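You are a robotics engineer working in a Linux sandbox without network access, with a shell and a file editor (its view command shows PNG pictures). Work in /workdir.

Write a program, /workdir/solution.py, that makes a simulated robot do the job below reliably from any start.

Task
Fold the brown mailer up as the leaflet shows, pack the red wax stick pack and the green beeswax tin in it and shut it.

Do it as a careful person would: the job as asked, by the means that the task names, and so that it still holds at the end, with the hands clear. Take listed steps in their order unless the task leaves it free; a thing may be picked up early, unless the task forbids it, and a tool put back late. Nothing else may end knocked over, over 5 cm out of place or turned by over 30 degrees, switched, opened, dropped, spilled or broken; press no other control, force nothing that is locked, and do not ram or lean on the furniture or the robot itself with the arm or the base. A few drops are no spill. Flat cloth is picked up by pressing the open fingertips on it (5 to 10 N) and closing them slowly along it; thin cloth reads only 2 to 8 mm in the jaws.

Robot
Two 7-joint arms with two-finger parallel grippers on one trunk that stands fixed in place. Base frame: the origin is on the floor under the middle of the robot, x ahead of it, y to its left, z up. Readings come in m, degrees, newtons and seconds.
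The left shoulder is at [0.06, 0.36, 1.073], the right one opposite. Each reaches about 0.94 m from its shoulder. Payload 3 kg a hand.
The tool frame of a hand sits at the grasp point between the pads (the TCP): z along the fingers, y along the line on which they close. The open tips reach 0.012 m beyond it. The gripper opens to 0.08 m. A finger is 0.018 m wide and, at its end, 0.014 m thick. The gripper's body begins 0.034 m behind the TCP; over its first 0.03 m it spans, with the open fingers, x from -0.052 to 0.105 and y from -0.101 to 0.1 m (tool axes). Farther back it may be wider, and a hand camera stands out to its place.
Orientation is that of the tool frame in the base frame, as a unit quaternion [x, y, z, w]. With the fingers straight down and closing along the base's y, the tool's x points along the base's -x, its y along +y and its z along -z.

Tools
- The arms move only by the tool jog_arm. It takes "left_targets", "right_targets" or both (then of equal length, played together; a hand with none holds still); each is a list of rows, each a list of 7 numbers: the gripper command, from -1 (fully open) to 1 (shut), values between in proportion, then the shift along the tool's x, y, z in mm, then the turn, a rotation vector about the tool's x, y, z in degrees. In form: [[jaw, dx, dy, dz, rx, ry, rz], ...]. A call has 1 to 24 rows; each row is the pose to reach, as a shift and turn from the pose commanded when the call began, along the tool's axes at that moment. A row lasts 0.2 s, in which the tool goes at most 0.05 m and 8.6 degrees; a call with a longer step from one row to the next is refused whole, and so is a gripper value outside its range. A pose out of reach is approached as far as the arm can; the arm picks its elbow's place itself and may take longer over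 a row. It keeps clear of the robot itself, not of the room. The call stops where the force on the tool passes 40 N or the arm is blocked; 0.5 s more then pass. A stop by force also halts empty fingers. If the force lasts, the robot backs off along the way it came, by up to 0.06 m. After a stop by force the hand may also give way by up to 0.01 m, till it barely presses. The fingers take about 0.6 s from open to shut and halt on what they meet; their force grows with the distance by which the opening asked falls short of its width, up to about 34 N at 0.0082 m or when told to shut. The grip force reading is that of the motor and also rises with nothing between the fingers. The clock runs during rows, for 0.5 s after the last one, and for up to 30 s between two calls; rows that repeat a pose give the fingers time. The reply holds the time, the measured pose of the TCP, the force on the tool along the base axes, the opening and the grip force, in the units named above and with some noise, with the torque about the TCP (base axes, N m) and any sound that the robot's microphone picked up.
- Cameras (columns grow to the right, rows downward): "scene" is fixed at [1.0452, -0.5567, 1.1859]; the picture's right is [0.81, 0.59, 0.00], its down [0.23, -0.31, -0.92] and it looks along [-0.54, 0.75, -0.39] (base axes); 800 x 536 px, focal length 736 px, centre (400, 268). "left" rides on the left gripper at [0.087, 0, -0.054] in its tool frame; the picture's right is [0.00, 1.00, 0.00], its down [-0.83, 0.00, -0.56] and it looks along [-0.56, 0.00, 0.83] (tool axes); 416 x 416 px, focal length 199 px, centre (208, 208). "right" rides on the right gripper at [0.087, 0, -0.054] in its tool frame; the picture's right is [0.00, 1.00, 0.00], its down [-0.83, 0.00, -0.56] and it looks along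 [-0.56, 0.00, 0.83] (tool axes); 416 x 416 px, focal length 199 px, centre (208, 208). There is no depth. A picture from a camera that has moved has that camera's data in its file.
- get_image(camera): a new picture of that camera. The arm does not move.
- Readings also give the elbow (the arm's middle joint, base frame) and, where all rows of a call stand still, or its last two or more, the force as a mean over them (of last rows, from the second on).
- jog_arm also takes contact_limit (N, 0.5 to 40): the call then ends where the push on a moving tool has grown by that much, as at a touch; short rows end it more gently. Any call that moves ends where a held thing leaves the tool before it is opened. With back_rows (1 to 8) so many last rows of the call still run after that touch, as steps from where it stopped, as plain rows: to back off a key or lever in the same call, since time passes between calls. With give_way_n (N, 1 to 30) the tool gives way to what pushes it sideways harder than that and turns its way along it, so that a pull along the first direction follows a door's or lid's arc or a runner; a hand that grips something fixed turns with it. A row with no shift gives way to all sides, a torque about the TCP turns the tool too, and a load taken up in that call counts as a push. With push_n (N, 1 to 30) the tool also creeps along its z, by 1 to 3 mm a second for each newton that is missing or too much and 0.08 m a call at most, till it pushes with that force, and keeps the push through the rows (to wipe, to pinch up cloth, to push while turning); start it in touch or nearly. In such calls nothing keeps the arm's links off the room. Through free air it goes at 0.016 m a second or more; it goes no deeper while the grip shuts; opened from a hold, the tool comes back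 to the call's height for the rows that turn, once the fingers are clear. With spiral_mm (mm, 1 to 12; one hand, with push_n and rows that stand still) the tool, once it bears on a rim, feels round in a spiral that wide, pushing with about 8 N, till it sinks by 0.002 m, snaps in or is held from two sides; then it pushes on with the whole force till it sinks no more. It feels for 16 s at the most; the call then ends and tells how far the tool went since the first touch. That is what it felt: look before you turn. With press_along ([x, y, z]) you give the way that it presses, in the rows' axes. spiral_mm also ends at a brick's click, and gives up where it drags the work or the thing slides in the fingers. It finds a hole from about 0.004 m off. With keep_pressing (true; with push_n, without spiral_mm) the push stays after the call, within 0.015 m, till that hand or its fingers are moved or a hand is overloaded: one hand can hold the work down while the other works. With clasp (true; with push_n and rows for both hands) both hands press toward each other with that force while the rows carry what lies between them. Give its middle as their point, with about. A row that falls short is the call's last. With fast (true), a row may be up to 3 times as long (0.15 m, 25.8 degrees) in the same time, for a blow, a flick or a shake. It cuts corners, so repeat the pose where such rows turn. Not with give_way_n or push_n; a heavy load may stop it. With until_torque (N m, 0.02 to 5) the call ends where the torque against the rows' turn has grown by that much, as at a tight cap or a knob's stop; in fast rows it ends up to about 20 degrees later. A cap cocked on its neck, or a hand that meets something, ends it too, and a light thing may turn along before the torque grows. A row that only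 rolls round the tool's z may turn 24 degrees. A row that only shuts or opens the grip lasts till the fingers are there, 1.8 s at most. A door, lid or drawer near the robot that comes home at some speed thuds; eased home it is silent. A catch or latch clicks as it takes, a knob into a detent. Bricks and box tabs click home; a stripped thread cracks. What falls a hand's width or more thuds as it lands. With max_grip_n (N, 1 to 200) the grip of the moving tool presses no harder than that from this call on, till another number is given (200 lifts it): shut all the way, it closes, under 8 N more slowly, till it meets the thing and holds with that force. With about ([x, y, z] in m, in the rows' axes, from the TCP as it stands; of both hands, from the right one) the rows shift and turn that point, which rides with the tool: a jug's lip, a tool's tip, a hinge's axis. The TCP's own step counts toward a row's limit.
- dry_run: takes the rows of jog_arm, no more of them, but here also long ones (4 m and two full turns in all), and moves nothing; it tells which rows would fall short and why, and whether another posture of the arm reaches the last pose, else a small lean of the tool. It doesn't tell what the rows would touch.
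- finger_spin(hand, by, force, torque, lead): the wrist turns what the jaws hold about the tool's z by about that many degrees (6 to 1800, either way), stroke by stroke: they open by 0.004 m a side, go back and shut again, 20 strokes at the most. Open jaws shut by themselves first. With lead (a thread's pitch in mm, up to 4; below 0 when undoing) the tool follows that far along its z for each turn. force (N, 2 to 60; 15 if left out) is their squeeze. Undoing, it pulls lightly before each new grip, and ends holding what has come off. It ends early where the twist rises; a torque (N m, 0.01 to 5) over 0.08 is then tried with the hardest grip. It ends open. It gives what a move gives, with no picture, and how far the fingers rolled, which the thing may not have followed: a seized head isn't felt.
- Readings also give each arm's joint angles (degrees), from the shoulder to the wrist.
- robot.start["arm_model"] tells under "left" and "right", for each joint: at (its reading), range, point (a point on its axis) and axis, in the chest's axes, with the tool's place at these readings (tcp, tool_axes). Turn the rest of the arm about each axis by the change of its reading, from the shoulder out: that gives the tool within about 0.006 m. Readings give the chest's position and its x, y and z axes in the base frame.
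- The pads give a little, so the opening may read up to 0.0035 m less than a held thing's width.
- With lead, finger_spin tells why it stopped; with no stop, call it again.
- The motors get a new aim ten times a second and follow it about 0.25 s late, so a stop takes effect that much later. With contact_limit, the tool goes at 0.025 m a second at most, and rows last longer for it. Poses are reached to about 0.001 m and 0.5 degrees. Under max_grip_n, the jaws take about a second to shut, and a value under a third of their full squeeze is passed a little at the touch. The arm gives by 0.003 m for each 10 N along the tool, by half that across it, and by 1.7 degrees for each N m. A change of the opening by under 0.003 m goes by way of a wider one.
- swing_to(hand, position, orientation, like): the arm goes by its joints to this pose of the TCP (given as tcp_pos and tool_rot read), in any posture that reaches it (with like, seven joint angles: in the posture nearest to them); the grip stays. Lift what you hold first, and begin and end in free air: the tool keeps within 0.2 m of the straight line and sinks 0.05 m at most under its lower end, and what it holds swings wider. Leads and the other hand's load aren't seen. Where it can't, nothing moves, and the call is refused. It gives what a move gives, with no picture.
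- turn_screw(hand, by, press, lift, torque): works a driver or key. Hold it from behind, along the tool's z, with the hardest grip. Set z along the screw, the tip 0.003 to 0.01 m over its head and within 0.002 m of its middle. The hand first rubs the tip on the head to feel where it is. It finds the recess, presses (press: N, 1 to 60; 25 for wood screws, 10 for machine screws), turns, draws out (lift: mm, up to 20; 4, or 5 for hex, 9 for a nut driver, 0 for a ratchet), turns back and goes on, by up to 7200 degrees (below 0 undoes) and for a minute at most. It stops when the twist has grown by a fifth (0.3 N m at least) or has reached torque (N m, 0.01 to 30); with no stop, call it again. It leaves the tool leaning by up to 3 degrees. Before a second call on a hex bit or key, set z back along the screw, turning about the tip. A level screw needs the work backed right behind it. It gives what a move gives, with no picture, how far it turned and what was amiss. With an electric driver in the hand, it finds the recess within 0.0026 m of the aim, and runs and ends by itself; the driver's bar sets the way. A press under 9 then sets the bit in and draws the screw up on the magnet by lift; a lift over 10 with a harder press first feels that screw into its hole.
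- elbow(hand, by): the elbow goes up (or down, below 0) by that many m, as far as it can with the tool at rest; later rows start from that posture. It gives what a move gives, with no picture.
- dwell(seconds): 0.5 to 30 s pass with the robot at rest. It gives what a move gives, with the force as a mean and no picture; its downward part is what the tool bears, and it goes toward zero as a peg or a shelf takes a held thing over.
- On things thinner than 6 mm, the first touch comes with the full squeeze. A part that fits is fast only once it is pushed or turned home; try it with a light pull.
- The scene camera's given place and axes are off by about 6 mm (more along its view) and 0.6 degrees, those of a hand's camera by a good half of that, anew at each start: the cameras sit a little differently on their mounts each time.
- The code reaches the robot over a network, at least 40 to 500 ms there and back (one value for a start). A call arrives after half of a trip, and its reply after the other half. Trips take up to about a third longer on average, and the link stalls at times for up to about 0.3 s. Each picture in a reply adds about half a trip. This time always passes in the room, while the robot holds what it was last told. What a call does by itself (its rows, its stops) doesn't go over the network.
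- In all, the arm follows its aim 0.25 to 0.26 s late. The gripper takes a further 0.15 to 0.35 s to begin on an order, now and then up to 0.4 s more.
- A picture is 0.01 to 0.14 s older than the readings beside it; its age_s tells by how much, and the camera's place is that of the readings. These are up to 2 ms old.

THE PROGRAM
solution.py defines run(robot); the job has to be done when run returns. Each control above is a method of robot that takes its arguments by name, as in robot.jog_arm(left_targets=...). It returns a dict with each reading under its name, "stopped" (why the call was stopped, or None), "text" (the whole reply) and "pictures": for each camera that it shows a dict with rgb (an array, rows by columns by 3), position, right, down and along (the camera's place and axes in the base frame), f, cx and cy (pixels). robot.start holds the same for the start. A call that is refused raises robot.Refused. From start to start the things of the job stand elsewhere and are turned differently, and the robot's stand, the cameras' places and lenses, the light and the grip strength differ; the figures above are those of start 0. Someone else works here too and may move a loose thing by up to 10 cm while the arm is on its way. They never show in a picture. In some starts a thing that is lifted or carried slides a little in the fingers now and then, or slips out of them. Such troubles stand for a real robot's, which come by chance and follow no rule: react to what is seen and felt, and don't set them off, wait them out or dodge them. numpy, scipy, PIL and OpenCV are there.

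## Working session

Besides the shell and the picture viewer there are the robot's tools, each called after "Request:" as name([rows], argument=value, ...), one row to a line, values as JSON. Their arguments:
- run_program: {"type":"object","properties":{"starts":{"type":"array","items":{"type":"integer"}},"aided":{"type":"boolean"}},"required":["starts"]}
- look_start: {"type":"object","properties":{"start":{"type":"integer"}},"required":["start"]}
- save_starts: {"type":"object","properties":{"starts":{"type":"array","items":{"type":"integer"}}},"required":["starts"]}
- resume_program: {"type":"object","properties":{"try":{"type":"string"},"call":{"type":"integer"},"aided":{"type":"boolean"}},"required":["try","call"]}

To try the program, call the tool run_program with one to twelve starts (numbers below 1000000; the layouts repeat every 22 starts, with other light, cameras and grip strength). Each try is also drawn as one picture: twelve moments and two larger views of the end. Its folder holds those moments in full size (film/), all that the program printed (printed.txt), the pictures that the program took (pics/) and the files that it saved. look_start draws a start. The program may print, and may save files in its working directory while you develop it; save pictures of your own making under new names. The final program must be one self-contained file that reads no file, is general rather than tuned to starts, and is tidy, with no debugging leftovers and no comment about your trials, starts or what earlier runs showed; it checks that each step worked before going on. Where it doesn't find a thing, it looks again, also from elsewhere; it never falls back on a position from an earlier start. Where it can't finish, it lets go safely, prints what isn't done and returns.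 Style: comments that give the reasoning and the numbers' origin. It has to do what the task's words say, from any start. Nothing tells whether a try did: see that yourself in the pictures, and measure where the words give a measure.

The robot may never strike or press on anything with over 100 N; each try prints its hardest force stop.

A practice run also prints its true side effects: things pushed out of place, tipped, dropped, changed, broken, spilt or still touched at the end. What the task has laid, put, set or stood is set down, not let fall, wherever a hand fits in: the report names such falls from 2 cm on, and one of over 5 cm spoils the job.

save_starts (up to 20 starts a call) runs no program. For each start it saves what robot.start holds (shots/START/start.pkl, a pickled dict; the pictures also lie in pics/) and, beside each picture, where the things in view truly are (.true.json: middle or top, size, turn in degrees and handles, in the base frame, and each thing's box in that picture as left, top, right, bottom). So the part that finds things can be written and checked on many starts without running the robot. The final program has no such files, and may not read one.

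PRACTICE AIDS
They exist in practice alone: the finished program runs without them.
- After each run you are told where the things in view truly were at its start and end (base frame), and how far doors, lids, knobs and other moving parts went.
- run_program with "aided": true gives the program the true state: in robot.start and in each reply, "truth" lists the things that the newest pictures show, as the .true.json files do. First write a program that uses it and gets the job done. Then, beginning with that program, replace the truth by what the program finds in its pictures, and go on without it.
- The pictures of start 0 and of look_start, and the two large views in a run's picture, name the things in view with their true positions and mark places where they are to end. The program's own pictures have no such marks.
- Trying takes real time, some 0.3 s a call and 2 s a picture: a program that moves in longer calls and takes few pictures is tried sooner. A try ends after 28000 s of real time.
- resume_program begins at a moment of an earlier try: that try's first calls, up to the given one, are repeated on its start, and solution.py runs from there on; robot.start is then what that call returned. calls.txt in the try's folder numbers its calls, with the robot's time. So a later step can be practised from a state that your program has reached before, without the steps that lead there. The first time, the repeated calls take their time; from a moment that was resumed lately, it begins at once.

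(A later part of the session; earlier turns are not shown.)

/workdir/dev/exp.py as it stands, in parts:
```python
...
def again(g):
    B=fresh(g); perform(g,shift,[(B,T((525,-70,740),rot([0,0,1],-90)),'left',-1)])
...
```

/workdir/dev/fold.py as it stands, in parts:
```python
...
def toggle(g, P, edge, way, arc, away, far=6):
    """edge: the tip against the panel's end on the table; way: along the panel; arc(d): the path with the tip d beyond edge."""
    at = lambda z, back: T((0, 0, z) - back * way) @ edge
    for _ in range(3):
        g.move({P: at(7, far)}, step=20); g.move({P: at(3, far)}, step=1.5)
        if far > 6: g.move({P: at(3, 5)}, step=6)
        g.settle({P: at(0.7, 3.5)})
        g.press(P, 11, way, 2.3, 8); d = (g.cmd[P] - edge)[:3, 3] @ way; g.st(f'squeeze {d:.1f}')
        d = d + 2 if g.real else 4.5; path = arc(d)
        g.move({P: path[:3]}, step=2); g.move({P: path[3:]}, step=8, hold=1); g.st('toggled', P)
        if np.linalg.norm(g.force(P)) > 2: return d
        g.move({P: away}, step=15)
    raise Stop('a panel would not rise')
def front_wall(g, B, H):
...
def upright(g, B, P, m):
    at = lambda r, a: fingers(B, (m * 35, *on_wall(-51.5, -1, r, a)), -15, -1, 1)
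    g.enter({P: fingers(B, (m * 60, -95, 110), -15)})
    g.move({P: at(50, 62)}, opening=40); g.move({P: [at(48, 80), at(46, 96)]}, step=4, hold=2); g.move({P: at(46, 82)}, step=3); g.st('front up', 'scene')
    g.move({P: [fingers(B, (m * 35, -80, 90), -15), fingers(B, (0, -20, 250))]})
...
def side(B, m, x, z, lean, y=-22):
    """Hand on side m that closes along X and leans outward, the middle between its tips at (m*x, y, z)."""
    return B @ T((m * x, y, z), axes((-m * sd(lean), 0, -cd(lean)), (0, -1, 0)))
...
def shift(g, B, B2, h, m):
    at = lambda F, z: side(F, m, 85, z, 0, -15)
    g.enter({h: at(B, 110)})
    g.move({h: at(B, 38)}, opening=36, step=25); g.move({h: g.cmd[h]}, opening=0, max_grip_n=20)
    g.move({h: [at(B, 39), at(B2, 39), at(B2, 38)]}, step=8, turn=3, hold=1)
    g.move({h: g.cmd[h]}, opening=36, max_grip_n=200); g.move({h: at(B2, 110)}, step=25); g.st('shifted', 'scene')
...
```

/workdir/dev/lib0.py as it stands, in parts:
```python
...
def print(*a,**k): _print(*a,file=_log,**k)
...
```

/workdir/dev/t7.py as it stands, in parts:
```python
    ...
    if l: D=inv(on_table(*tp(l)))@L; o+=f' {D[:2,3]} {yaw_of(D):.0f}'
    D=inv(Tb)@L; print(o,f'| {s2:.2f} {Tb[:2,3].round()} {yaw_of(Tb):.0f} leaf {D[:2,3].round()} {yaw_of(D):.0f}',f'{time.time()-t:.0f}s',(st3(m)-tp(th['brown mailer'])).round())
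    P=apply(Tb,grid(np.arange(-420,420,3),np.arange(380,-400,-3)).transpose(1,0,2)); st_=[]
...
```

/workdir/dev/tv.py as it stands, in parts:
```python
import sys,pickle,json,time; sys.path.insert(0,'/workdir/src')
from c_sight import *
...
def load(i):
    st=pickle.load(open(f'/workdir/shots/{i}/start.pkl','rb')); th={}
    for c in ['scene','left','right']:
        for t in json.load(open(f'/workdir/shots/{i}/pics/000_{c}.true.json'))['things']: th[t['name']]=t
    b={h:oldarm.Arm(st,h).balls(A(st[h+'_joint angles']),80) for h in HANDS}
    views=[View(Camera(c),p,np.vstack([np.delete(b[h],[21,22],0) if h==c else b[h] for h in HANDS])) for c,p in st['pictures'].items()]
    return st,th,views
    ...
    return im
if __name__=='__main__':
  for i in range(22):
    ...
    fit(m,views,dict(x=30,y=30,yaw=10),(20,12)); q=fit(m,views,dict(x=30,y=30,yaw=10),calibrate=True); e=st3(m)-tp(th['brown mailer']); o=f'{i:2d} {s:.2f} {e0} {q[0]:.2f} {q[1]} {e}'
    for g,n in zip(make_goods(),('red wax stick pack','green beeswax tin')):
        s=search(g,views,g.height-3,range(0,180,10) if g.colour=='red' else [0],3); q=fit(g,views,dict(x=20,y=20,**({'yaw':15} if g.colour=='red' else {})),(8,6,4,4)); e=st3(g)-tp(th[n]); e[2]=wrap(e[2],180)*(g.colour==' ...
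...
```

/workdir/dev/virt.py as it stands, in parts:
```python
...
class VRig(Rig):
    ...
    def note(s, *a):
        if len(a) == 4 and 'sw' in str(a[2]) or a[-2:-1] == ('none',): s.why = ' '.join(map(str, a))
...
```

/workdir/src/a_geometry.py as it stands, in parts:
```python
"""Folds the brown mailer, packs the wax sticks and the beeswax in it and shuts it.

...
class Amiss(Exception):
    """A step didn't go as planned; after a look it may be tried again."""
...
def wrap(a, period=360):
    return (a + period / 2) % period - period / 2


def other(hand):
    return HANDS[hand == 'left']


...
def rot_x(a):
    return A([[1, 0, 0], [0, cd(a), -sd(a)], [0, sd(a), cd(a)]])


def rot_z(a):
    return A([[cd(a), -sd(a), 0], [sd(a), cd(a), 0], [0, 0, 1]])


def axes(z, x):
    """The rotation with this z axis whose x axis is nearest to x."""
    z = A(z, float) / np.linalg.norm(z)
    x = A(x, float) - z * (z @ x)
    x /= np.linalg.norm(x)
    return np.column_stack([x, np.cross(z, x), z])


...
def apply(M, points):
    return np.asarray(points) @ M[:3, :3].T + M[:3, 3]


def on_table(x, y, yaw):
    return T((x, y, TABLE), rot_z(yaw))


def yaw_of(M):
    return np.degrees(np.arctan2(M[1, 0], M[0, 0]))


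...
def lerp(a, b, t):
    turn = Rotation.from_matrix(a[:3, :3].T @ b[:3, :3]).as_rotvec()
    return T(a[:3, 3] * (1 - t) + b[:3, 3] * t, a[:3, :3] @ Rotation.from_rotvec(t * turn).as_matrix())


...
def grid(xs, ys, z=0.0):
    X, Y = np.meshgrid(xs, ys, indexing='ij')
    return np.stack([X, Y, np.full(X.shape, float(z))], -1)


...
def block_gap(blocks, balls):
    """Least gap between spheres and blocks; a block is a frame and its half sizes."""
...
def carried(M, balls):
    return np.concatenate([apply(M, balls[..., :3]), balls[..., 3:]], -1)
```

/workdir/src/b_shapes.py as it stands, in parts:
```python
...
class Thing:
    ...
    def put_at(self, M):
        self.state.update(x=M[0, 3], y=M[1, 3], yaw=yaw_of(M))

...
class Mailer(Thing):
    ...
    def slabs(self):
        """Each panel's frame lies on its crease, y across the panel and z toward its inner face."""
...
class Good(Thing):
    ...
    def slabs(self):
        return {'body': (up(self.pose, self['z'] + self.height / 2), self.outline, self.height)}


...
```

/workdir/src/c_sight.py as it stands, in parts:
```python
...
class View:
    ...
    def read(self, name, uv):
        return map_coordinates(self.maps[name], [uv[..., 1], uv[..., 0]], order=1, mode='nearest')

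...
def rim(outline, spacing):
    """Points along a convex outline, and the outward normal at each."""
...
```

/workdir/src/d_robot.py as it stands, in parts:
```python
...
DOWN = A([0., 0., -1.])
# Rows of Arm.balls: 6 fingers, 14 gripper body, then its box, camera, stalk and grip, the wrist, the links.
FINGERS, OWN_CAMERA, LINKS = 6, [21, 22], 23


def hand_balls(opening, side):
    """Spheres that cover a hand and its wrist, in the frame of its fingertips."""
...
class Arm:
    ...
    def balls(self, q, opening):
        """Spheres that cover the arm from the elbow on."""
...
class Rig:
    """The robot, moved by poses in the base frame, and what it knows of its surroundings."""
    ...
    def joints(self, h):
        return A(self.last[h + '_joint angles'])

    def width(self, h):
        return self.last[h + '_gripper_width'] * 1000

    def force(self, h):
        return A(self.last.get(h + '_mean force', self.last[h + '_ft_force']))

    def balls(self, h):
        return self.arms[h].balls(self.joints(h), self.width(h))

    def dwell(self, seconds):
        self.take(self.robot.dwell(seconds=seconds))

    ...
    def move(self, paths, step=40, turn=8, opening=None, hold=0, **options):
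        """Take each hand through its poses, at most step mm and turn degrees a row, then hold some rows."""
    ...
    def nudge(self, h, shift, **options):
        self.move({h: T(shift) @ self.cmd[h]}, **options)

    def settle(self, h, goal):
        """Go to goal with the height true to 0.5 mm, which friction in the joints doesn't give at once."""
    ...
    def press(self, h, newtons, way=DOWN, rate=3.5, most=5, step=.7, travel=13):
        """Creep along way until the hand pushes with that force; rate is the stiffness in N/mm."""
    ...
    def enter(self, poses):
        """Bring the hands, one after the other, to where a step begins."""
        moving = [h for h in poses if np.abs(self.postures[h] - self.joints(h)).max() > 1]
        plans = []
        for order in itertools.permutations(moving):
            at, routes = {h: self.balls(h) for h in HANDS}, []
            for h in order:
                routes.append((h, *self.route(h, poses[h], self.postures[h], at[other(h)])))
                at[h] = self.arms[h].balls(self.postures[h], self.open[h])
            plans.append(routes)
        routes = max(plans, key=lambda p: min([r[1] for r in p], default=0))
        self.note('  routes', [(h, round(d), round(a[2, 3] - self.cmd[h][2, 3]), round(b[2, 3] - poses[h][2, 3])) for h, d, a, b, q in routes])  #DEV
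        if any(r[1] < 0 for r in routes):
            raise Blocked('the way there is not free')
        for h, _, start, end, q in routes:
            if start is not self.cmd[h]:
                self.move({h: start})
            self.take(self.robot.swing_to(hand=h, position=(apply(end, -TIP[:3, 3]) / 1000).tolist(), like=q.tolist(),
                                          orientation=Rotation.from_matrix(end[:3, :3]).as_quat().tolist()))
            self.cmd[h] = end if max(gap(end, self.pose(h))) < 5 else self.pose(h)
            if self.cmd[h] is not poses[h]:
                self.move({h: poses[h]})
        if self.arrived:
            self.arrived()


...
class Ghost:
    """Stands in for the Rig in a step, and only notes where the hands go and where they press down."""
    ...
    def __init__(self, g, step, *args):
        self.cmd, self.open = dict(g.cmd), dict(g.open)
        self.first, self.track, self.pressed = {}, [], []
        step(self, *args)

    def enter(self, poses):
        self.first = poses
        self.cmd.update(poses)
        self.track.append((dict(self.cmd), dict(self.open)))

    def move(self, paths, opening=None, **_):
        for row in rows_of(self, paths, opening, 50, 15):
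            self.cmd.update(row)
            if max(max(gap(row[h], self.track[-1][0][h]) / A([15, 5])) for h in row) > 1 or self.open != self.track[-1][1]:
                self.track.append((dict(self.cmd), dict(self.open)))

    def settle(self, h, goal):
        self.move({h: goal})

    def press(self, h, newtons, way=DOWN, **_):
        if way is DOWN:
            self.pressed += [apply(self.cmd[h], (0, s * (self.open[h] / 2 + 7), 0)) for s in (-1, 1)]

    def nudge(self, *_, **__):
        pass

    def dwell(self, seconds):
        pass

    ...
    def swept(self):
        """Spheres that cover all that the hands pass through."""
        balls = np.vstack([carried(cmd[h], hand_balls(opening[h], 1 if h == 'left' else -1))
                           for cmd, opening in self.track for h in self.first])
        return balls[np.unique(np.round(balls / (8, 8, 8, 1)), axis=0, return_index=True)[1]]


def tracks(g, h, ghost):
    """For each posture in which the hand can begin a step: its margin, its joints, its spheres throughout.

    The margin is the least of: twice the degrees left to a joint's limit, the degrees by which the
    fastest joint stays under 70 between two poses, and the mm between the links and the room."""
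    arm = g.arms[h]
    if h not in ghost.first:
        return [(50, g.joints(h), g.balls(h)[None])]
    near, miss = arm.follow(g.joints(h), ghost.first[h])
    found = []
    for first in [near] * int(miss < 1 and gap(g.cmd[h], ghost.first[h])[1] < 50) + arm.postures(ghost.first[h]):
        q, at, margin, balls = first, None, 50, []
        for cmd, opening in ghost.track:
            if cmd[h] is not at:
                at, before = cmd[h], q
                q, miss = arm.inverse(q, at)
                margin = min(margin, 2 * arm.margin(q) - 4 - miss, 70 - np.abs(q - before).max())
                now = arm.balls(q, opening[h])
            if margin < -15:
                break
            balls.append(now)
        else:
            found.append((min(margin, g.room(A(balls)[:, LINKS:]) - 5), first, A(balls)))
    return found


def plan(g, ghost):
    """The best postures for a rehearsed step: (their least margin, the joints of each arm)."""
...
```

```bash
cd /workdir/src; python3 - <<'E'
s=open('d_robot.py').read()
s=s.replace('''    if h not in ghost.first:
        return [(50, g.joints(h), g.balls(h)[None])]
''','')
s=s.replace('''        self.first = poses
        self.cmd.update(poses)
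''','''        self.working, self.first = list(poses), REST | poses
        self.cmd.update(self.first)
''')
s=s.replace("self.first, self.track, self.pressed = {}, [], []","self.working, self.first, self.track, self.pressed = [], {}, [], []")
s=s.replace("for cmd, opening in self.track for h in self.first])","for cmd, opening in self.track for h in self.working])")
s=s.replace('''where a step begins."""
        moving =''','''where a step begins; a hand without work rests."""
        poses = REST | poses
        moving =''')
s=s.replace('''FINGERS, OWN_CAMERA, LINKS = 6, [21, 22], 23
''','''FINGERS, OWN_CAMERA, LINKS = 6, [21, 22], 23
# A resting hand waits in front of its shoulder, with its camera on the table's middle.
REST = {h: T((380, 330 * s, 1000), axes(DOWN, (-cd(55), s * sd(55), 0))) for h, s in zip(HANDS, (1, -1))}
''')
open('d_robot.py','w').write(s)
E
cat > e_steps.py <<'E'
from d_robot import *  #DEV


# ---------------------------------------------------------------------------------------------
# Hand poses at the mailer
# ---------------------------------------------------------------------------------------------

def facing(B, p, lean=0, cam=-1, edge=0):
    """A hand that closes along X, leans toward +Y and has its camera toward cam * Y.

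    p is the middle between the tips or, with edge, their edge on the side edge * Y."""
    R = axes((0, -sd(lean), -cd(lean)), (0, cam, 0))
    return B @ T(A(p, float) - R[:, 0] * 9 * edge * cam, R)


def outward(B, m, x, y, z, lean=0):
    """A hand on side m that closes along X and leans outward, its camera to the front."""
    return B @ T((m * x, y, z), axes((-m * sd(lean), 0, -cd(lean)), (0, -1, 0)))


def from_side(B, m, x, y, z, lean=62):
    """A hand that comes in low from side m and closes along Y, its camera on top."""
    return B @ T((m * x, y, z), axes((-m * sd(lean), 0, -cd(lean)), (0, 0, 1)))


def on_flap(B, m, x, y, z):
    """A hand over the side flap m that leans away from the box, to leave room for the other."""
    return facing(B @ T(R=rot_z(-90 * m)), (-m * y, x, z), 20, 1, 1)


def on_wall(hinge, out, r, a):
    """(y, z) on the outer face of a panel that lay toward out * Y, r from its crease, raised by a."""
    return hinge + out * (r * cd(a) + CARD / 2 * sd(a)), CARD / 2 + r * sd(a) - CARD / 2 * cd(a)


def before_front(B, x, r, a, lean):
    return facing(B, (x, *on_wall(-51.5, -1, r, a)), -lean, -1, 1)


def behind_back(B, r, a, lean, cam=1):
    return facing(B, (0, *on_wall(51.5, 1, r, a)), lean, cam, -1)


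# ---------------------------------------------------------------------------------------------
# Holding down and lifting a flat panel
# ---------------------------------------------------------------------------------------------

def bear_on(g, h, touching, newtons=24):
    """Come down on the card slowly enough not to jolt, and press."""
    g.move({h: up(touching, -2)}, step=1.2, hold=2)
    g.press(h, newtons)


def hold_flap(g, B, h, m):
    g.move({h: on_flap(B, m, 168, 0, CARD + 7)}, opening=64)
    bear_on(g, h, on_flap(B, m, 168, 0, CARD), 25)


def brace(g, h, way):
    """Lean the holding hand 2.6 mm (6 N) against the push to come, so that the blank can't slide."""
    g.nudge(h, 2.6 * way, step=1, hold=1)
    g.press(h, 23)


def let_go(g, h, z=100):
    g.move({h: [up(g.cmd[h], d) for d in (2, 5, 10, z)]})


def toggle(g, h, edge, way, arc, away, far=6):
    """Raise a flat panel by its end: no finger gets under it, but friction on the cut edge lifts it.

    edge: the tip against the panel's end on the table; way: along the panel toward its crease;
    arc(d): the rising path of a tip that is aimed d beyond the end. Gives that d."""
    def at(z, back):
        return T((0, 0, z) - back * way) @ edge

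    for _ in range(3):
        g.move({h: at(7, far)}, step=20)
        g.move({h: at(3, far)}, step=1.5)
        g.move({h: at(3, 5)}, step=6)
        g.settle(h, at(.7, 3.5))
        g.press(h, 11, way, 2.3, 8, travel=16)
        d = (g.cmd[h] - edge)[:3, 3] @ way + 2 if g.real else 4.5
        g.st(f'squeeze {d:.1f}')  #DEV
        g.move({h: arc(d)[:3]}, step=2)
        g.move({h: arc(d)[3:]}, step=8, hold=1)
        g.st('toggled')  #DEV
        if not g.real or np.linalg.norm(g.force(h)) > 2:  # the crease pushes back on the finger
            return d
        g.move({h: away}, step=15)
    raise Amiss('a panel would not rise')


# ---------------------------------------------------------------------------------------------
# Front and back wall. A crease rests at 0.58 of its largest bend, or up to 17 degrees below.
# P is the hand that folds and H the one that holds.
# ---------------------------------------------------------------------------------------------

def start_front(g, B, P):
    """Bend the front wall to 134, so that it rests at about 75."""
    H, x = other(P), 45 if P == 'right' else -45

    def hold(z, y=16):
        return facing(B, (0, y, z), 20, 1, 1)

    def edge(y, z):
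        return facing(B, (0, y, z), 0, -1, 1)

    def push(r, a, lean=0, x=0):
        return before_front(B, x, r, a, lean)

    g.enter({P: edge(-140, 150), H: hold(150, 60)})
    g.move({H: [hold(40), hold(9)], P: [edge(-125, 40), edge(-118, 7)]}, opening={H: 60, P: 40})
    bear_on(g, H, hold(CARD), 20)
    brace(g, H, -B[:3, 1])
    r = 60 - toggle(g, P, edge(-111.5, 0), B[:3, 1], lambda d: [push(60 - d, a) for a in (2, 5, 10, 20, 30, 38)],
                    [push(75, 40), push(75, 10)])
    # Bent to 51 it stays open by 20, enough to come at its face from below.
    g.move({P: [push(r, 45), push(r + 1, 51), push(r + 3, 51), push(62, 49), push(70, 40, 5), push(70, 15, 20, x), push(64, 11, 20, x)]}, step=12)
    g.st('let go')  #DEV
    g.move({P: [push(*p, x) for p in ((57, 13, 20), (54, 22, 20), (52, 35, 22), (50, 50, 26), (47, 65, 28))]}, step=6)
    g.move({P: [push(45, a, 28, x) for a in (80, 95, 110, 125, 134)]}, step=10, hold=6)
    g.st('134')  #DEV
    g.move({P: [push(45, a, 28, x) for a in (120, 105, 90, 75, 58)]}, step=12)
    g.move({P: [push(70, 52, 20, x), facing(B, (0, -120, 130), -10)], H: [hold(20), hold(130, 110)]})


def start_back(g, B, P):
    """Hold the back wall down and lift the base off it by the front crease.

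    Lifting the far end instead would bend the lid's crease, which is the weaker."""
    H = other(P)

    def hold(z):
        return facing(B, (0, 106, z), 28, 1, 1)

    def lift(r, a, lean):
        return facing(B, (0, *on_wall(51.5, -1, r, a)), -lean, 1, 1)

    g.enter({P: facing(B, (0, -120, 150), 0, 1), H: hold(130)})
    g.move({H: [hold(40), hold(9)], P: [facing(B, (0, -100, z), 0, 1, 1) for z in (70, 10)]}, opening={H: 60, P: 40})
    bear_on(g, H, hold(CARD), 20)
    brace(g, H, -B[:3, 1])
    r = 104.5 - toggle(g, P, facing(B, (0, -53, 0), 0, 1, 1), B[:3, 1],
                       lambda d: [lift(104.5 - d, a, 0) for a in (1.5, 3, 6, 12, 20)] + [lift(104.5 - d, 30, 4)],
                       [lift(150, 25, 0), lift(152, 4, 0)], far=46)
    g.move({P: [lift(r + d, a, lean) for d, a, lean in ((0, 40, 8), (0, 50, 12), (1, 60, 16), (1, 68, 18), (1, 78, 20))]}, step=10)
    g.dwell(4)
    g.st('78')  #DEV
    g.move({P: [lift(r + 3, 60, 20), lift(r + 5, 45, 20), lift(125, 38, 15)]}, step=12)
    g.move({H: [hold(15), facing(B, (0, 160, 90), 15, 1, 1), facing(B, (0, 170, 220), 0, 1, 1)],
            P: [lift(160, 38, 10), facing(B, (0, -120, 170), 0, 1), facing(B, (0, -120, 220), 0, 1)]}, step=25)


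def on_raised_flap(B, m, a, z=0):
    """The holding hand on side flap m while the base is raised by a about the back crease."""
    y, height = on_wall(51.5, -1, 87, a)
    return on_flap(B, m, 185, y + 42, height + CARD + z)


def raise_back(g, B, P, m, cam):
    """Press the base flat again, which raises the lid's end, and push that over to 126."""
    H = other(P)

    def at_tuck(a, lean, out=0):
        # The finger's face, 22 mm above its tip, meets the end of the tuck flap, 214.5 from the crease.
        return facing(B, (0, 51.5 + 214.5 * cd(a) + out - 22 * sd(lean), 214.5 * sd(a) - 22 * cd(lean)), lean, cam, -1)

    g.enter({H: on_raised_flap(B, m, 50, 140), P: facing(B, (0, 200, 240), 0, cam)})
    g.move({H: on_raised_flap(B, m, 50, 10), P: g.cmd[P]}, opening={H: 56, P: 0})
    g.move({H: [on_raised_flap(B, m, a) for a in (45, 35, 25, 15, 5)]}, step=8)
    bear_on(g, H, on_raised_flap(B, m, 0))
    g.st('side')  #DEV
    g.move({P: [up(at_tuck(33, 5, 24), 60), at_tuck(33, 10, 20)]}, step=30)
    g.move({P: [at_tuck(*p) for p in ((35, 24), (45, 25), (55, 25), (65, 20), (78, 15), (90, 12))]
            + [behind_back(B, 190, *p, cam) for p in ((102, 8), (115, 2), (133, -4))]}, step=18)
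    g.dwell(3)
    g.st('126')  #DEV
    g.move({P: [behind_back(B, 195, *p, cam) for p in ((110, 6), (92, 16), (75, 25), (58, 30))] + [facing(B, (0, 205, 235), 0, cam)]}, step=30)
    let_go(g, H)


def crease_back(g, B, P, m):
    """Press the back wall over to about 154, so that it rests upright."""
    H = other(P)
    g.enter({P: facing(B, (0, 205, 235), 0, 1), H: on_raised_flap(B, m, 0, 100)})
    g.move({H: on_raised_flap(B, m, 0, 7), P: g.cmd[P]}, opening={H: 56, P: 0})
    bear_on(g, H, on_raised_flap(B, m, 0))
    g.move({P: [facing(B, (0, y, z), lean, 1) for y, z, lean in ((207, 125, 0), (170, 82, 24), (125, 47, 45))]}, step=25)
    g.move({P: [behind_back(B, 50, *p) for p in ((80, 45), (95, 36), (110, 25), (128, 18))]}, step=10)
    g.move({P: behind_back(B, 50, 141, 12)}, step=3, hold=1)
    g.press(P, 19, B[:3, :3] @ (0, -sd(146), cd(146)), 2, 4, 1.5, travel=20)
    g.dwell(5)
    g.st('152')  #DEV
    g.move({P: [behind_back(B, 50, *p) for p in ((140, 14), (130, 18), (110, 28), (90, 40), (75, 45))]}, step=8, hold=2)
    g.move({P: [facing(B, (0, y, z), lean, 1) for y, z, lean in ((120, 80, 35), (150, 160, 15), (150, 270, 0))]})
    let_go(g, H)


def crease_front(g, B, P, m):
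    """Press the front wall over to about 154, so that it rests upright."""
    def push(r, a, lean=28):
        return before_front(B, m * 20, r, a, lean)

    g.enter({P: facing(B, (m * 20, -140, 130), 0, -1, 1), other(P): on_flap(B, -m, 168, 0, 130)})
    hold_flap(g, B, other(P), -m)
    g.move({P: [push(85, 30, 20), push(52, 35, 24)] + [push(45, a) for a in (50, 65, 80, 95, 110, 128)]}, step=12, opening=40)
    g.move({P: push(45, 141)}, step=3, hold=1)
    g.press(P, 20, B[:3, :3] @ (0, sd(146), cd(146)), 2, 4, 1.5, travel=20)
    g.dwell(5)
    g.st('152')  #DEV
    g.move({P: [push(45, a) for a in (140, 130, 115, 100, 85, 66)]}, step=8)
    g.move({P: facing(B, (m * 60, -120, 110), -10)})
    let_go(g, other(P))


# ---------------------------------------------------------------------------------------------
# Ears and side walls
# ---------------------------------------------------------------------------------------------

def one_finger(B, m, end, p, lean, yaw):
    """The open hand on side m, turned by yaw from closing along X; p is the tip that works at this end."""
    R = rot_z(m * yaw) @ axes((0, sd(lean), -cd(lean)), (0, -1, 0))
    return B @ T((A(p, float) + 47 * end * A([cd(yaw), sd(yaw), 0])) * (m, 1, 1), R)


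def on_ear(B, m, end, a):
    """A fingertip on the outer face of the front (end = -1) or back ear, folded by a.

    It stays low: a higher push would tip the wall and dig the ear's corner into the flap."""
    if end > 0:
        r, z, lean, yaw = np.interp(a, (55, 100, 140), (46, 41, 38)), 18, 28, np.clip(85 - 1.1 * a, 0, 85)
    else:
        r, z, lean, yaw = np.interp(a, (55, 100, 140), (44, 38, 36)), 19, np.interp(a, (100, 160), (28, 5)), 90
    n = A([sd(a), end * cd(a)])
    depth = CARD / 2 + 7 * abs(n @ (cd(yaw), sd(yaw))) + 9 * cd(lean) * abs(n @ (-sd(yaw), cd(yaw)))
    return one_finger(B, m, end, (*((85, end * 51.5) + r * A([cd(a), -end * sd(a)]) + n * depth), z), lean, yaw)


def fold_ears(g, B, P, m, ends=(1, -1)):
    """Sweep the ears of one side in to 165, the back one first."""
    g.enter({P: one_finger(B, m, 1, (185, 60, 120), 15, 85), other(P): on_flap(B, -m, 168, 0, 130)})
    hold_flap(g, B, other(P), -m)
    for end in ends:
        way_in = (165, 100, 70, 24), (145, 108, 30, 28), (125, 106, 19, 28)
        g.move({P: [one_finger(B, m, end, (x, end * y, z), lean, 88) for x, y, z, lean in way_in]}, opening=80, step=30)
        g.move({P: [on_ear(B, m, end, a) for a in (*range(-10, 160, 15), 165)]}, step=10)
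        g.dwell(2)
        g.st('165')  #DEV
        g.move({P: [on_ear(B, m, end, a) for a in (150, 135, 120, 105, 90)]}, step=8)
        g.move({P: [one_finger(B, m, end, p, lean, 45 - 45 * end) for p, lean in (((125, end * 12, 30), 28), ((175, -20, 85), 15))]}, step=25)
    let_go(g, other(P))


def square_walls(g, B, P, m):
    """Push both walls up to 87. The side walls latch only between them if they don't lean inward."""
    def at_lid(y, z):
        return facing(B, (m * 25, y, z), -8, -1, -1)

    g.enter({P: facing(B, (m * 60, -95, 110), -15), other(P): on_flap(B, -m, 168, 0, 130)})
    hold_flap(g, B, other(P), -m)
    g.move({P: before_front(B, m * 35, 50, 62, 15)}, opening=40)
    g.move({P: [before_front(B, m * 35, r, a, 15) for r, a in ((48, 80), (46, 87))]}, step=3, hold=2)
    g.st('front up')  #DEV
    g.move({P: before_front(B, m * 35, 46, 78, 15)}, step=3)
    g.move({P: [facing(B, (m * 35, -80, 90), -15), facing(B, (m * 25, -20, 240), -8), at_lid(135, 240), at_lid(135, 185)]})
    g.move({P: [at_lid(85, 195), at_lid(56, 195)]}, step=8, hold=2)
    g.st('back up')  #DEV
    g.move({P: at_lid(80, 195)}, step=6)
    g.move({P: at_lid(85, 245)})
    let_go(g, other(P))


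ROLLING = 44  # opening of the hand that rolls a side wall over


def astride(B, m, z, lean):
    """The outer finger's inner corner on the upright outer wall, at height z."""
    return outward(B, m, 91 - ROLLING / 2 * cd(lean), -22, z + ROLLING / 2 * sd(lean), lean)


def roll_side(g, B, P, m, second):
    """Raise a side flap, roll its inner wall over the ears and press it into its slot.

    The other hand holds the far flap or, for the second side, the finished wall."""
    H, rise = other(P), 3 if second else 13  # the first side lifts the box a little as it rolls

    def tip(x, z, lean=0):
        # The inner finger's edge at (x, z).
        return outward(B, m, x + (ROLLING / 2 + 14) * cd(lean), -22, z - (ROLLING / 2 + 14) * sd(lean), lean)

    def arc(d, angles=(2, 5, 10, 20, 32, 45)):
        # The 6.7 mm strip turns about half as far as the inner wall.
        return [tip(149.4 + 6.7 * cd(a / 2) + (57.9 - d) * cd(a) + .8 * sd(a), 1.5 + 6.7 * sd(a / 2) + (57.9 - d) * sd(a) - .8 * cd(a))
                for a in angles]

    def on_top(z):
        return outward(B, -m, 85 + 47, -22, z)

    g.enter({P: tip(220, 140), H: on_top(130) if second else on_flap(B, -m, 168, 0, 130)})
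    if second:
        g.move({H: on_top(71)}, opening=80, step=20)
        bear_on(g, H, on_top(64.5), 25)
    else:
        hold_flap(g, B, H, -m)
    g.move({P: tip(223, 30)}, opening=ROLLING)
    g.nudge(H, 2.6 * m * B[:3, 0], step=1)
    d = toggle(g, P, tip(214, 0), -m * B[:3, 0], arc, [tip(215, 50), tip(225, 30)])
    g.move({P: arc(d, (58, 70))}, step=8, hold=1)
    g.move({P: [tip(182, 62), tip(205, 55), tip(222, 30), tip(219, 4)]}, step=15)
    g.st('let go')  #DEV
    # Now the end stands off the table: get under it, and wipe up and over with the finger's side.
    g.move({P: [tip(213, 4), tip(207, 13, 5), tip(195, 24, 12), tip(178, 33, 18), tip(163, 41, 22)]}, step=8)
    g.move({P: [tip(x, z + k * rise, lean) for x, z, k, lean in ((151, 54, .4, 25), (136, 73, .8, 28), (116, 85, 1, 30), (90, 87, .8, 30))]}, step=10)
    g.st('3/4')  #DEV
    g.move({P: [tip(62, 80 + .3 * rise, 30), astride(B, m, 42, 30)]}, step=8)
    g.st('level')  #DEV
    g.move({H: [up(g.cmd[H], 6), T(-50 * m * B[:3, 0]) @ up(g.cmd[H], 50)]}, step=25)
    g.move({P: [astride(B, m, 34, 20), astride(B, m, 26, 8), astride(B, m, 25, 0)]}, step=4, turn=3)
    g.st('down')  #DEV
    if g.real:
        latch(g, B, P, m)
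    g.move({P: astride(B, m, 100, 0)}, step=25)


def latch(g, B, h, m):
    """Pinch the double wall shut, which puts its tab over the slot, and press it home with the palm."""
    clicks = g.clicks
    for opening in (8.8, 9.6, 8):  # the wall is 9.7 thick; the opening decides where the tab lands
        g.move({h: g.cmd[h]}, opening=opening, hold=5, max_grip_n=200)
        g.move({h: astride(B, m, 19, 0)}, step=2, hold=2)
        for newtons in (16, 21, 25, 28, 30, 30, 30, 30):
            # Give way to side forces, which would jam the tab.
            F = g.force(h)
            g.nudge(h, (*F[:2] / 2.6, -min(3, (newtons - F[2]) / 3)), step=1.5, hold=2)
            g.st(f'bear {g.width(h):.1f} c{g.clicks - clicks}')  #DEV
            if g.clicks > clicks and newtons > 25:
                break
        g.move({h: astride(B, m, 21, 0)}, step=3, hold=1)
        g.move({h: g.cmd[h]}, opening=30, hold=2)
        if g.clicks > clicks:
            return
        g.move({h: astride(B, m, 27, 0)}, step=3)


# ---------------------------------------------------------------------------------------------
# Wings and lid
# ---------------------------------------------------------------------------------------------

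def fold_wing(g, B, P, m):
    """Push a wing round to the front of the upright lid and pinch it flat there; it rests at 100."""
    H = other(P)

    def at(x, y, z=108):
        return from_side(B, m, x, y, z)

    def push(a, r):
        return at(81.2 + r * cd(a) + 1.5 * sd(a), 85.5 - r * sd(a) + 1.5 * cd(a))

    def hold(z):
        return facing(B, (-m * 42, -51.5, z))

    g.enter({P: at(175, 90, 150), H: facing(B, (-m * 42, -60, 130))})
    g.move({H: hold(68)}, opening=60)
    bear_on(g, H, hold(61.5), 25)
    g.move({P: [at(150, 97, 120), at(116, 95)]}, opening=40, step=20)
    g.move({P: [push(a, 35) for a in (0, 15, 30, 45)]}, step=5)
    g.move({P: [push(60, 38), push(75, 41), push(90, 43), at(66, 43), at(48, 47)]}, step=7)
    g.move({P: at(48, 48)}, opening=8, hold=3, max_grip_n=200)
    g.dwell(4)
    g.st('pinched')  #DEV
    g.move({P: g.cmd[P]}, opening=40)
    g.move({P: [at(66, 44), at(95, 44), at(130, 30, 130)]}, step=12)
    let_go(g, H, 70)


def across(B, m, y, z, lean=0):
    """A hand that closes along Y and leans to the front, its camera toward side m."""
    return B @ T((m * 20, y, z), axes((0, sd(lean), -cd(lean)), (m, 0, 0)))


def on_ridge(B, m, lid, tuck, lean):
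    """Fingers 32 apart astride the crease between lid and tuck flap, one tip on each."""
    n = A([(cd(a), sd(a)) for a in (lid, lid + tuck)])
    ridge = 51.5 - 99.7 * sd(lid), 62.3 + 99.7 * cd(lid)
    return across(B, m, *(ridge + np.linalg.solve(n, CARD / 2 + 16 * (n @ (cd(lean), sd(lean))) * (-1, 1))), lean)


def shut_lid(g, B, P, m):
    """Tip the tuck flap forward by its edge, steer it in behind the front wall and press the lid down."""
    H = other(P)

    def hold(z):
        return from_side(B, -m, 86.5 - 9 * cd(68), -10, z + 9 * sd(68), 68)

    def on_rim(a, dz=0):
        # The front finger follows the flap's edge from where it was seen to its arc about the crease.
        seen = (inv(g.box.pose) @ g.box.slabs()['tuck'][0] @ (0, 54, 0, 1))[1] - 51.5 if g.real else 0
        return across(B, m, 90.5 - 54 * sd(a) + 1.5 * cd(a) + seen * max(0, 1 - a / 20), 162 + 54 * cd(a) + 1.5 * sd(a) + dz)

    g.enter({P: on_rim(0, 40), H: hold(110)})
    g.move({H: hold(71), P: on_rim(0, 7)}, opening={H: 46, P: 66}, step=20)
    bear_on(g, H, hold(64.5), 22)
    g.move({P: on_rim(0, -1)}, step=1.2, hold=1)
    g.st('on rim')  #DEV
    g.move({P: [on_rim(a, -1) for a in (10, 20, 30, 40)]}, step=3)
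    g.st('40')  #DEV
    g.move({P: [on_rim(a) for a in (50, 62, 75, 90)] + [across(B, m, 41, 152)]}, step=6, hold=1)
    g.move({P: g.cmd[P]}, opening=32)
    g.st('closed')  #DEV
    # Bent to 120, the flap's edge passes inside the front wall's top while the lid is at 60.
    for p in (8, 112, 0), (20, 112, 3), (35, 115, 10), (50, 119, 18), (60, 120, 22), (68, 114, 22):
        g.move({P: on_ridge(B, m, *p)}, step=6)
    g.st('68')  #DEV
    g.move({P: g.cmd[P]}, opening=44)
    g.move({P: across(B, m, -40, 90, 5)}, step=5)
    g.move({P: across(B, m, -40, 70)}, step=4)
    g.move({P: across(B, m, -40, 63)}, step=1.5, hold=1)
    g.press(P, 12, most=2)
    g.dwell(4)
    g.st('pressed')  #DEV
    # The flap has pushed the front wall out a little on its way in: ease that upright again.
    g.move({P: [across(B, m, -40, 75), across(B, m, -105, 75), across(B, m, -105, 48)]}, step=20)
    g.move({P: across(B, m, -88, 48)}, step=2, hold=2)
    g.st('tidied')  #DEV
    g.move({P: [across(B, m, -100, 48), across(B, m, -100, 130)]}, step=20)
    g.move({H: [up(g.cmd[H], 8), from_side(B, -m, 140, -10, 130, 68)]})


# ---------------------------------------------------------------------------------------------
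# Moving the mailer from B to B2
# ---------------------------------------------------------------------------------------------

def slide_blank(g, B, B2, P, turns):
    """Take the flat blank along between two shut hands, set in opposite corners of ear and side flap.

    They push on the flaps' long edges when they turn it, so the sense of the turn picks the corners."""
    sense = 1 if wrap(yaw_of(B2) - yaw_of(B)) < 0 else -1

    def both(F, z, slack):
        poses = {}
        for h, m, turn in zip((P, other(P)), (-1, 1), turns):
            half = A([14, 9] if turn % 180 else [9, 14])  # of the two shut tips
            corner = (A([132, 53]) + half + slack) * (m, m * sense)
            poses[h] = F @ T((*corner, z), axes(DOWN, (cd(turn), sd(turn), 0)))
        return poses

    g.enter(both(B, 110, 9))
    g.move(both(B, 8, 9), opening=0, step=25)
    g.move(both(B, 3, 9), step=1.5)
    for h, pose in both(B, 1, 9).items():
        g.settle(h, pose)
    low = {h: (g.cmd[h] - pose)[2, 3] for h, pose in both(B, 1, 9).items()}
    way = [both(lerp(B, B2, t), 1, .8) for t in np.linspace(0, 1, 9)]
    g.move({h: up(way[0][h], low[h]) for h in HANDS}, step=2)
    g.st('caged')  #DEV
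    g.move({h: [up(w[h], low[h]) for w in way] for h in HANDS}, step=3, hold=1)
    g.st('slid')  #DEV
    g.move(both(B2, 3, 6), step=3)
    g.move(both(B2, 110, 9))


def pinch_and_drag(g, h, grasp, clear, B, B2):
    """grasp and clear are the hand's poses on a wall and off it, in the mailer's frame."""
    g.enter({h: up(B @ clear, 60)})
    g.move({h: [B @ clear, B @ grasp]}, opening=36, step=25)
    g.move({h: g.cmd[h]}, opening=0, max_grip_n=20)
    g.move({h: [up(lerp(B, B2, t) @ grasp, 1) for t in np.linspace(0, 1, 5)] + [B2 @ grasp]}, step=8, turn=3, hold=1)
    g.st('dragged')  #DEV
    g.move({h: g.cmd[h]}, opening=36, max_grip_n=200)
    g.move({h: [B2 @ clear, up(B2 @ clear, 60)]}, step=25)


def drag_by_front(g, B, B2, h, m, a):
    """Pinch the front wall, which stands at the angle a, beside its notch."""
    grasp, clear = (T((25, -51.5 - r * cd(a), 1.5 + r * sd(a)), axes((0, cd(a), -sd(a)), (m, 0, 0))) for r in (40, 80))
    pinch_and_drag(g, h, grasp, clear, B, B2)


def drag_by_side(g, B, B2, h, m):
    pinch_and_drag(g, h, *(outward(np.eye(4), m, 85, -15, z) for z in (38, 80)), B, B2)


# ---------------------------------------------------------------------------------------------
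# The goods
# ---------------------------------------------------------------------------------------------

GRIP_HEIGHT = 6  # of the fingertips over a good's underside


def over(M, turn, offset, z):
    """A hand over the good that lies at M, turned about it and shifted toward its own camera."""
    return M @ T(R=rot_z(turn)) @ T((offset, 0, GRIP_HEIGHT + z), axes(DOWN, (1, 0, 0)))


def grip(g, M, good, h, turn, offset):
    g.enter({h: over(M, turn, offset, 110)})
    g.move({h: over(M, turn, offset, 24)}, opening=good.width + 20)
    g.move({h: over(M, turn, offset, 0)}, step=8, hold=1)
    g.move({h: g.cmd[h]}, opening=0, max_grip_n=20)
    if g.real:
        g.held = good
        check_grip(g, h)


def check_grip(g, h):
    g.st(f'grip {g.width(h):.1f}')  #DEV
    if g.real and abs(g.width(h) + 1 - g.held.width) > 4:  # the pads give about 1 mm
        name, g.held = g.held.name, None
        raise Amiss(f'{name} is not in the hand')


def release(g, h, opening):
    g.move({h: g.cmd[h]}, opening=opening, hold=2, max_grip_n=200)
    g.held = None


def set_aside(g, M, M2, good, h, turn, height):
    """Carry a good from M to M2, no higher over the table than the things in between ask for."""
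    grip(g, M, good, h, turn, 0)
    g.move({h: [over(M, turn, 0, height), over(M2, turn, 0, height), over(M2, turn, 0, 6)]}, step=20)
    g.move({h: over(M2, turn, 0, 0)}, step=2, hold=1)
    check_grip(g, h)
    release(g, h, good.width + 20)
    g.move({h: over(M2, turn, 0, 110)})


def pick_up(g, M, good, h, turn):
    # The pack is held 8 mm off its middle, so that the hand clears the lid with the pack right at the back.
    offset = 8 if good.colour == 'red' else 0
    grip(g, M, good, h, turn, offset)
    g.move({h: [over(M, turn, offset, z) for z in (9, 100)]}, step=25)
    check_grip(g, h)


def lay_in(g, B, good, h, m, shift):
    """Lay the pack from front to back on side m, or the tin beside it.

    The palm keeps the tips 17 mm or more over the table, and the tin's finger has to end above the
    pack, so the goods are let go about 1 cm over the floor. shift makes up for where the good sits
    in the hand."""
    x, z, lean = (34, 17, -10) if good.colour == 'red' else (-21, 22.5, 0)

    def at(dz):
        return outward(B, m, x, -6 + shift[0], z + dz, lean)

    g.enter({h: at(110)})
    check_grip(g, h)
    g.move({h: at(70)}, step=25)
    g.move({h: at(0)}, step=6, hold=1)
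    g.st('down')  #DEV
    release(g, h, good.width + 7.5)
    g.move({h: [at(70), at(110)]}, step=20)
E
cat > f_places.py <<'E'
from e_steps import *  #DEV


# ---------------------------------------------------------------------------------------------
# Where on the table each stage is done
# ---------------------------------------------------------------------------------------------

SIDE_OF = {'left': -1, 'right': 1}
EITHER_HAND = [(h,) for h in HANDS]
OWN_SIDE = list(SIDE_OF.items())
ANY_SIDE = OWN_SIDE + [(h, -m) for h, m in OWN_SIDE]


class Stage:
    """Steps that are done at one place, each with the ways in which it can be done.

    easy: the pose (x, y, yaw) at which the arms reach them best; so they do at its mirror image.
    scale: how far from it the reach gets poor. shape: the mailer's angles as the stage begins."""

    def __init__(self, steps, easy, scale, shape):
        self.steps, self.easy, self.scale, self.shape = steps, A(easy), A(scale), shape
        self.zones, self.place, self.ways = None, None, None

    def rehearse(self, g):
        """What the hands sweep and where they press down, in the mailer's frame."""
        if self.zones is None:
            ghosts = [{way: Ghost(g, step, np.eye(4), *way) for way in ways} for step, ways in self.steps]
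            self.zones = [{way: (ghost.swept(), A(ghost.pressed)) for way, ghost in of.items()} for of in ghosts]
        return self.zones

    def strain(self, x, y, yaw):
        return min(np.linalg.norm((A(p) - self.easy) / self.scale) for p in ((x, y, yaw), (x, -y, -180 - yaw)))


def inside_table(g, points):
    """How far inside the table's edge the outermost point lies."""
    return (TABLE_HALF - np.abs(apply(inv(g.table), points)[..., :2])).min()


def outline_balls(shape, radius=0):
    """Small spheres along the edges of the mailer with these angles, in its own frame."""
    box = Mailer('')
    box.state.update(shape)
    points = np.vstack([apply(inv(box.pose) @ F, np.c_[p, np.zeros(len(p))])
                        for F, outline, _ in box.slabs().values() for p in [np.vstack([rim(outline, 25)[0], outline])]])
    return np.c_[points, np.full(len(points), radius)]


def clear_ways(g, stage, B):
    """For each step the ways that keep 8 mm off the leaflet and the furniture and press 25 mm inside the table."""
    found = []
    for zones in stage.rehearse(g):
        found.append([way for way, (swept, pressed) in zones.items()
                      if inside_table(g, apply(B, pressed)) > 25 and block_gap(g.fixed, carried(B, swept)) > 8])
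        if not found[-1]:
            return None
    return found


def rate(g, stage, B, enough, beat=-99):
    """The least margin of a stage's steps at B, each done in its best way, and those ways."""
    least, chosen = 99, []
    for (step, _), ways in zip(stage.steps, clear_ways(g, stage, B) or [[]]):
        best = -99, None
        for way in ways:
            best = max(best, (plan(g, Ghost(g, step, B, *way))[0], way), key=lambda b: b[0])
            if best[0] >= enough:
                break
        least = min(least, best[0])
        chosen.append(best[1])
        g.rated.append(round(best[0]))  #DEV
        if least <= beat:
            break
    return least, chosen


def find_place(g, stage, here):
    """Choose the stage's place: here if that will do, else the most easily reached one that is clear."""
    outline, base = outline_balls(stage.shape), grid((-88, 88), (-51, 51))
    g.rated = []  #DEV
    best, stage.ways = rate(g, stage, here, 16)
    g.note('   here', np.round([*here[:2, 3], yaw_of(here)]), g.rated)  #DEV
    stage.place, tried = here, []
    spots = itertools.product(range(380, 760, 15), range(-240, 241, 15), range(-170, -9, 5))
    for spot in sorted(spots, key=lambda p: stage.strain(*p) + abs(p[2] - yaw_of(here)) / 90):
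        if best >= (14 if tried else 9) or len(tried) == 8 or stage.strain(*spot) > 3:
            break
        B = on_table(*spot)
        if any(np.linalg.norm((A(spot) - p) / (45, 45, 9)) < 1 for p in tried) or inside_table(g, apply(B, base)) < 15:
            continue
        if block_gap(g.fixed, carried(B, outline)) < 15 or not clear_ways(g, stage, B):
            continue
        tried.append(spot)
        g.rated = []  #DEV
        margin, ways = rate(g, stage, B, 16, best)
        g.note('   spot', spot, round(stage.strain(*spot), 1), g.rated)  #DEV
        if margin > best:
            best, stage.place, stage.ways = margin, B, ways
    return best


def make_stages():
    standing = {'front': 90, 'back': 90}
    formed = standing | {(part, m): 90 for part in ('outer', 'top', 'inner') for m in (-1, 1)} \
        | {('ear', m, end): 90 for m in (-1, 1) for end in (-1, 1)}
    first = Stage([(start_front, EITHER_HAND)], (530, -20, -48), (110, 140, 28), {})
    back = Stage([(raise_back, [(h, m, cam) for cam in (1, -1) for h, m in ANY_SIDE[::-1]]), (crease_back, ANY_SIDE[::-1]),
                  (start_back, EITHER_HAND)], (490, -20, -50), (90, 130, 14), {'front': 75})
    sides = Stage([(fold_ears, [way]) for way in OWN_SIDE] + [(crease_front, OWN_SIDE), (square_walls, OWN_SIDE)]
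                  + [(roll_side, [(h, m, h == 'right')]) for h, m in OWN_SIDE], (590, -30, -84), (80, 140, 20), standing)
    lid = Stage([(fold_wing, [way]) for way in OWN_SIDE] + [(shut_lid, OWN_SIDE)], (560, -30, -86), (90, 140, 20), formed)
    return first, back, sides, lid


def fence(leaflet, table):
    """Blocks round the leaflet's board and stand, and round what may stand beside and behind the table."""
    return [(leaflet @ T(R=rot_x(LEAFLET_SLOPE)) @ T((0, 154, -3)), A([212, 156, 4])),
            (leaflet @ T((0, 62, 0)), A([212, 62, 8])),
            (leaflet @ T((0, 90, 100)), A([212, 35, 100])),
            (table @ T((TABLE_HALF[0] + 235, 240, 0)), A([200, 300, 115])),
            (table @ T((0, TABLE_HALF[1] + 130, 0)), A([900, 100, 900]))]
E
cd ../dev; cat > tp.py <<'E'
import sys,pickle,json,time; sys.path.insert(0,'/workdir/src')
from f_places import *
np.set_printoptions(precision=0,suppress=True,linewidth=180)
tables=pickle.load(open('/workdir/dev/tables.pkl','rb'))
class R: pass
def setup(i):
    r=R(); r.start=pickle.load(open(f'/workdir/shots/{i}/start.pkl','rb')); th={}
    for c in ['scene','left','right']:
        for t in json.load(open(f'/workdir/shots/{i}/pics/000_{c}.true.json'))['things']: th[t['name']]=t
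    g=Rig(r); L,g.table=tables[i]; g.fixed=fence(L,g.table); g.lines=[]; g.note=lambda *a: g.lines.append(' '.join(map(str,a)).strip())
    for t,n in zip((g.box,*g.goods),('brown mailer','red wax stick pack','green beeswax tin')): t.put_at(on_table(*A(th[n]['centre'][:2])*1000,th[n]['yaw']))
    return g
if __name__=='__main__':
  for i in map(int,sys.argv[2:]):
    g=setup(i); here=g.box.pose; o=f'{i:2d}'; t=time.time()
    for st in make_stages():
        g.lines=[]; b=find_place(g,st,here); same=st.place is here; here=st.place
        o+=f" | {b:.0f} {'=' if same else A([*here[:2,3],yaw_of(here)])} n{len(g.lines)-1}"
        if sys.argv[1]=='v': print(*g.lines,sep='; ')
    print(' '.join(o.split()),f'{time.time()-t:.0f}s',flush=True)
E
export OMP_NUM_THREADS=1 OPENBLAS_NUM_THREADS=1; time python3 tp.py v 16
```

```text
Traceback (most recent call last):
  File "/workdir/dev/tp.py", line 17, in <module>
    g.lines=[]; b=find_place(g,st,here); same=st.place is here; here=st.place
                  ~~~~~~~~~~^^^^^^^^^^^
  File "/workdir/src/f_places.py", line 81, in find_place
    best, stage.ways = rate(g, stage, here, 16)
                       ~~~~^^^^^^^^^^^^^^^^^^^^
  File "/workdir/src/f_places.py", line 63, in rate
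    for (step, _), ways in zip(stage.steps, clear_ways(g, stage, B) or [[]]):
                                            ~~~~~~~~~~^^^^^^^^^^^^^
  File "/workdir/src/f_places.py", line 52, in clear_ways
    for zones in stage.rehearse(g):
                 ~~~~~~~~~~~~~~^^^
  File "/workdir/src/f_places.py", line 27, in rehearse
    ghosts = [{way: Ghost(g, step, np.eye(4), *way) for way in ways} for step, ways in self.steps]
                    ~~~~~^^^^^^^^^^^^^^^^^^^^^^^^^^
  File "/workdir/src/d_robot.py", line 333, in __init__
    step(self, *args)
    ~~~~^^^^^^^^^^^^^
  File "/workdir/src/e_steps.py", line 116, in start_front
    r = 60 - toggle(g, P, edge(-111.5, 0), B[:3, 1], lambda d: [push(60 - d, a) for a in (2, 5, 10, 20, 30, 38)],
             ~~~~~~^^^^^^^^^^^^^^^^^^^^^^^^^^^^^^^^^^^^^^^^^^^^^^^^^^^^^^^^^^^^^^^^^^^^^^^^^^^^^^^^^^^^^^^^^^^^^^
  File "/workdir/src/e_steps.py", line 82, in toggle
    g.press(h, 11, way, 2.3, 8, travel=16)
    ~~~~~~~^^^^^^^^^^^^^^^^^^^^^^^^^^^^^^^
TypeError: Ghost.press() takes from 3 to 4 positional arguments but 6 were given

real	0m1.104s
user	0m0.723s
sys	0m0.136s
```

```bash
cd /workdir/dev; sed -i 's/def press(self, h, newtons, way=DOWN, \*\*_):/def press(self, h, newtons, way=DOWN, *_, **__):/' ../src/d_robot.py; export OMP_NUM_THREADS=1 OPENBLAS_NUM_THREADS=1; time python3 tp.py v 16 | tr -s ' '
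```

```text
here [532. -45. -43.] [29]
here [532. -45. -43.] [4, 14, 24]; spot (485, -15, -50) 0.1 [16, 27, 30]
here [485. -15. -50.] [-99]; spot (575, -60, -65) 1.0 [19, 21, 39, 17, 39, 49]
here [575. -60. -65.] [13, 46, 50]
16 | 29 = n0 | 16 [485. -15. -50.] n1 | 17 [575. -60. -65.] n1 | 13 = n0 18s
real	0m18.984s
user	0m18.623s
sys	0m0.263s
```

```bash
cd /workdir/dev; export OMP_NUM_THREADS=1 OPENBLAS_NUM_THREADS=1; python3 tp.py q 0 1 2 3 4 5 6 7 8 9 10 > /tmp/a.txt & python3 tp.py q 11 12 13 14 15 17 18 19 20 21 > /tmp/b.txt; wait; cat /tmp/a.txt /tmp/b.txt
```

```text
0 | 29 = n0 | 25 [500. 0. -50.] n1 | 17 [590. -30. -65.] n1 | 50 = n0 20s
1 | 29 [ 545. 15. -130.] n1 | 15 [ 545. -45. -130.] n1 | 25 [590. -60. -85.] n1 | 50 = n0 15s
2 | 29 = n0 | 16 [485. -15. -50.] n1 | 14 [560. -90. -60.] n3 | 46 [575. -90. -75.] n5 29s
3 | 29 = n0 | 10 = n0 | 18 [590. 60. -80.] n1 | 50 = n0 19s
4 | 29 = n0 | 14 [515. 15. -45.] n1 | 16 [605. 30. -70.] n1 | 50 = n0 26s
5 | 29 = n0 | 16 [485. -15. -50.] n1 | 22 [575. -75. -65.] n1 | 12 = n0 22s
6 | 29 = n0 | 16 [485. -15. -50.] n1 | 16 [560. -60. -65.] n1 | 11 = n0 19s
7 | 29 = n0 | 16 [485. -15. -50.] n1 | 1 [530. -45. -70.] n8 | 46 = n0 36s
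8 | 29 = n0 | 16 [485. -15. -50.] n1 | 16 [620. -60. -75.] n1 | 50 = n0 25s
9 | 29 = n0 | 16 [485. -15. -50.] n1 | 15 [590. -15. -85.] n1 | 31 = n0 26s
10 | 29 = n0 | 16 [485. -15. -50.] n1 | 17 [545. 15. -80.] n1 | 50 = n0 30s
11 | 13 = n0 | 16 [485. -15. -50.] n1 | 17 [ 530. 30. -100.] n1 | 48 = n0 24s
12 | 29 = n0 | 16 [485. -15. -50.] n1 | 23 [575. -75. -70.] n1 | 41 = n0 19s
13 | 29 [515. -30. -45.] n1 | 10 = n0 | 14 [ 560. 30. -105.] n1 | 17 = n0 21s
14 | 29 [ 530. 15. -130.] n1 | 16 [ 485. 15. -130.] n1 | 21 [575. -15. -95.] n1 | 50 = n0 21s
15 | 29 = n0 | 16 [ 485. 15. -130.] n1 | 15 [515. -30. -90.] n1 | 24 = n0 24s
17 | 29 [530. -15. -45.] n1 | 13 [530. -60. -55.] n8 | 18 [575. -60. -75.] n1 | 50 = n0 37s
18 | 29 = n0 | 16 [485. -15. -50.] n1 | 19 [590. -15. -80.] n1 | 48 = n0 21s
19 | 29 = n0 | 16 [485. -15. -50.] n1 | 21 [575. -75. -80.] n1 | 50 = n0 25s
20 | 28 = n0 | 18 [ 530. -45. -130.] n1 | -1 [ 590. 0. -125.] n8 | 28 [ 590. -30. -100.] n1 25s
21 | 29 [470. -15. -55.] n1 | 24 = n0 | 14 [ 515. 0. -105.] n8 | 17 = n0 41s
```

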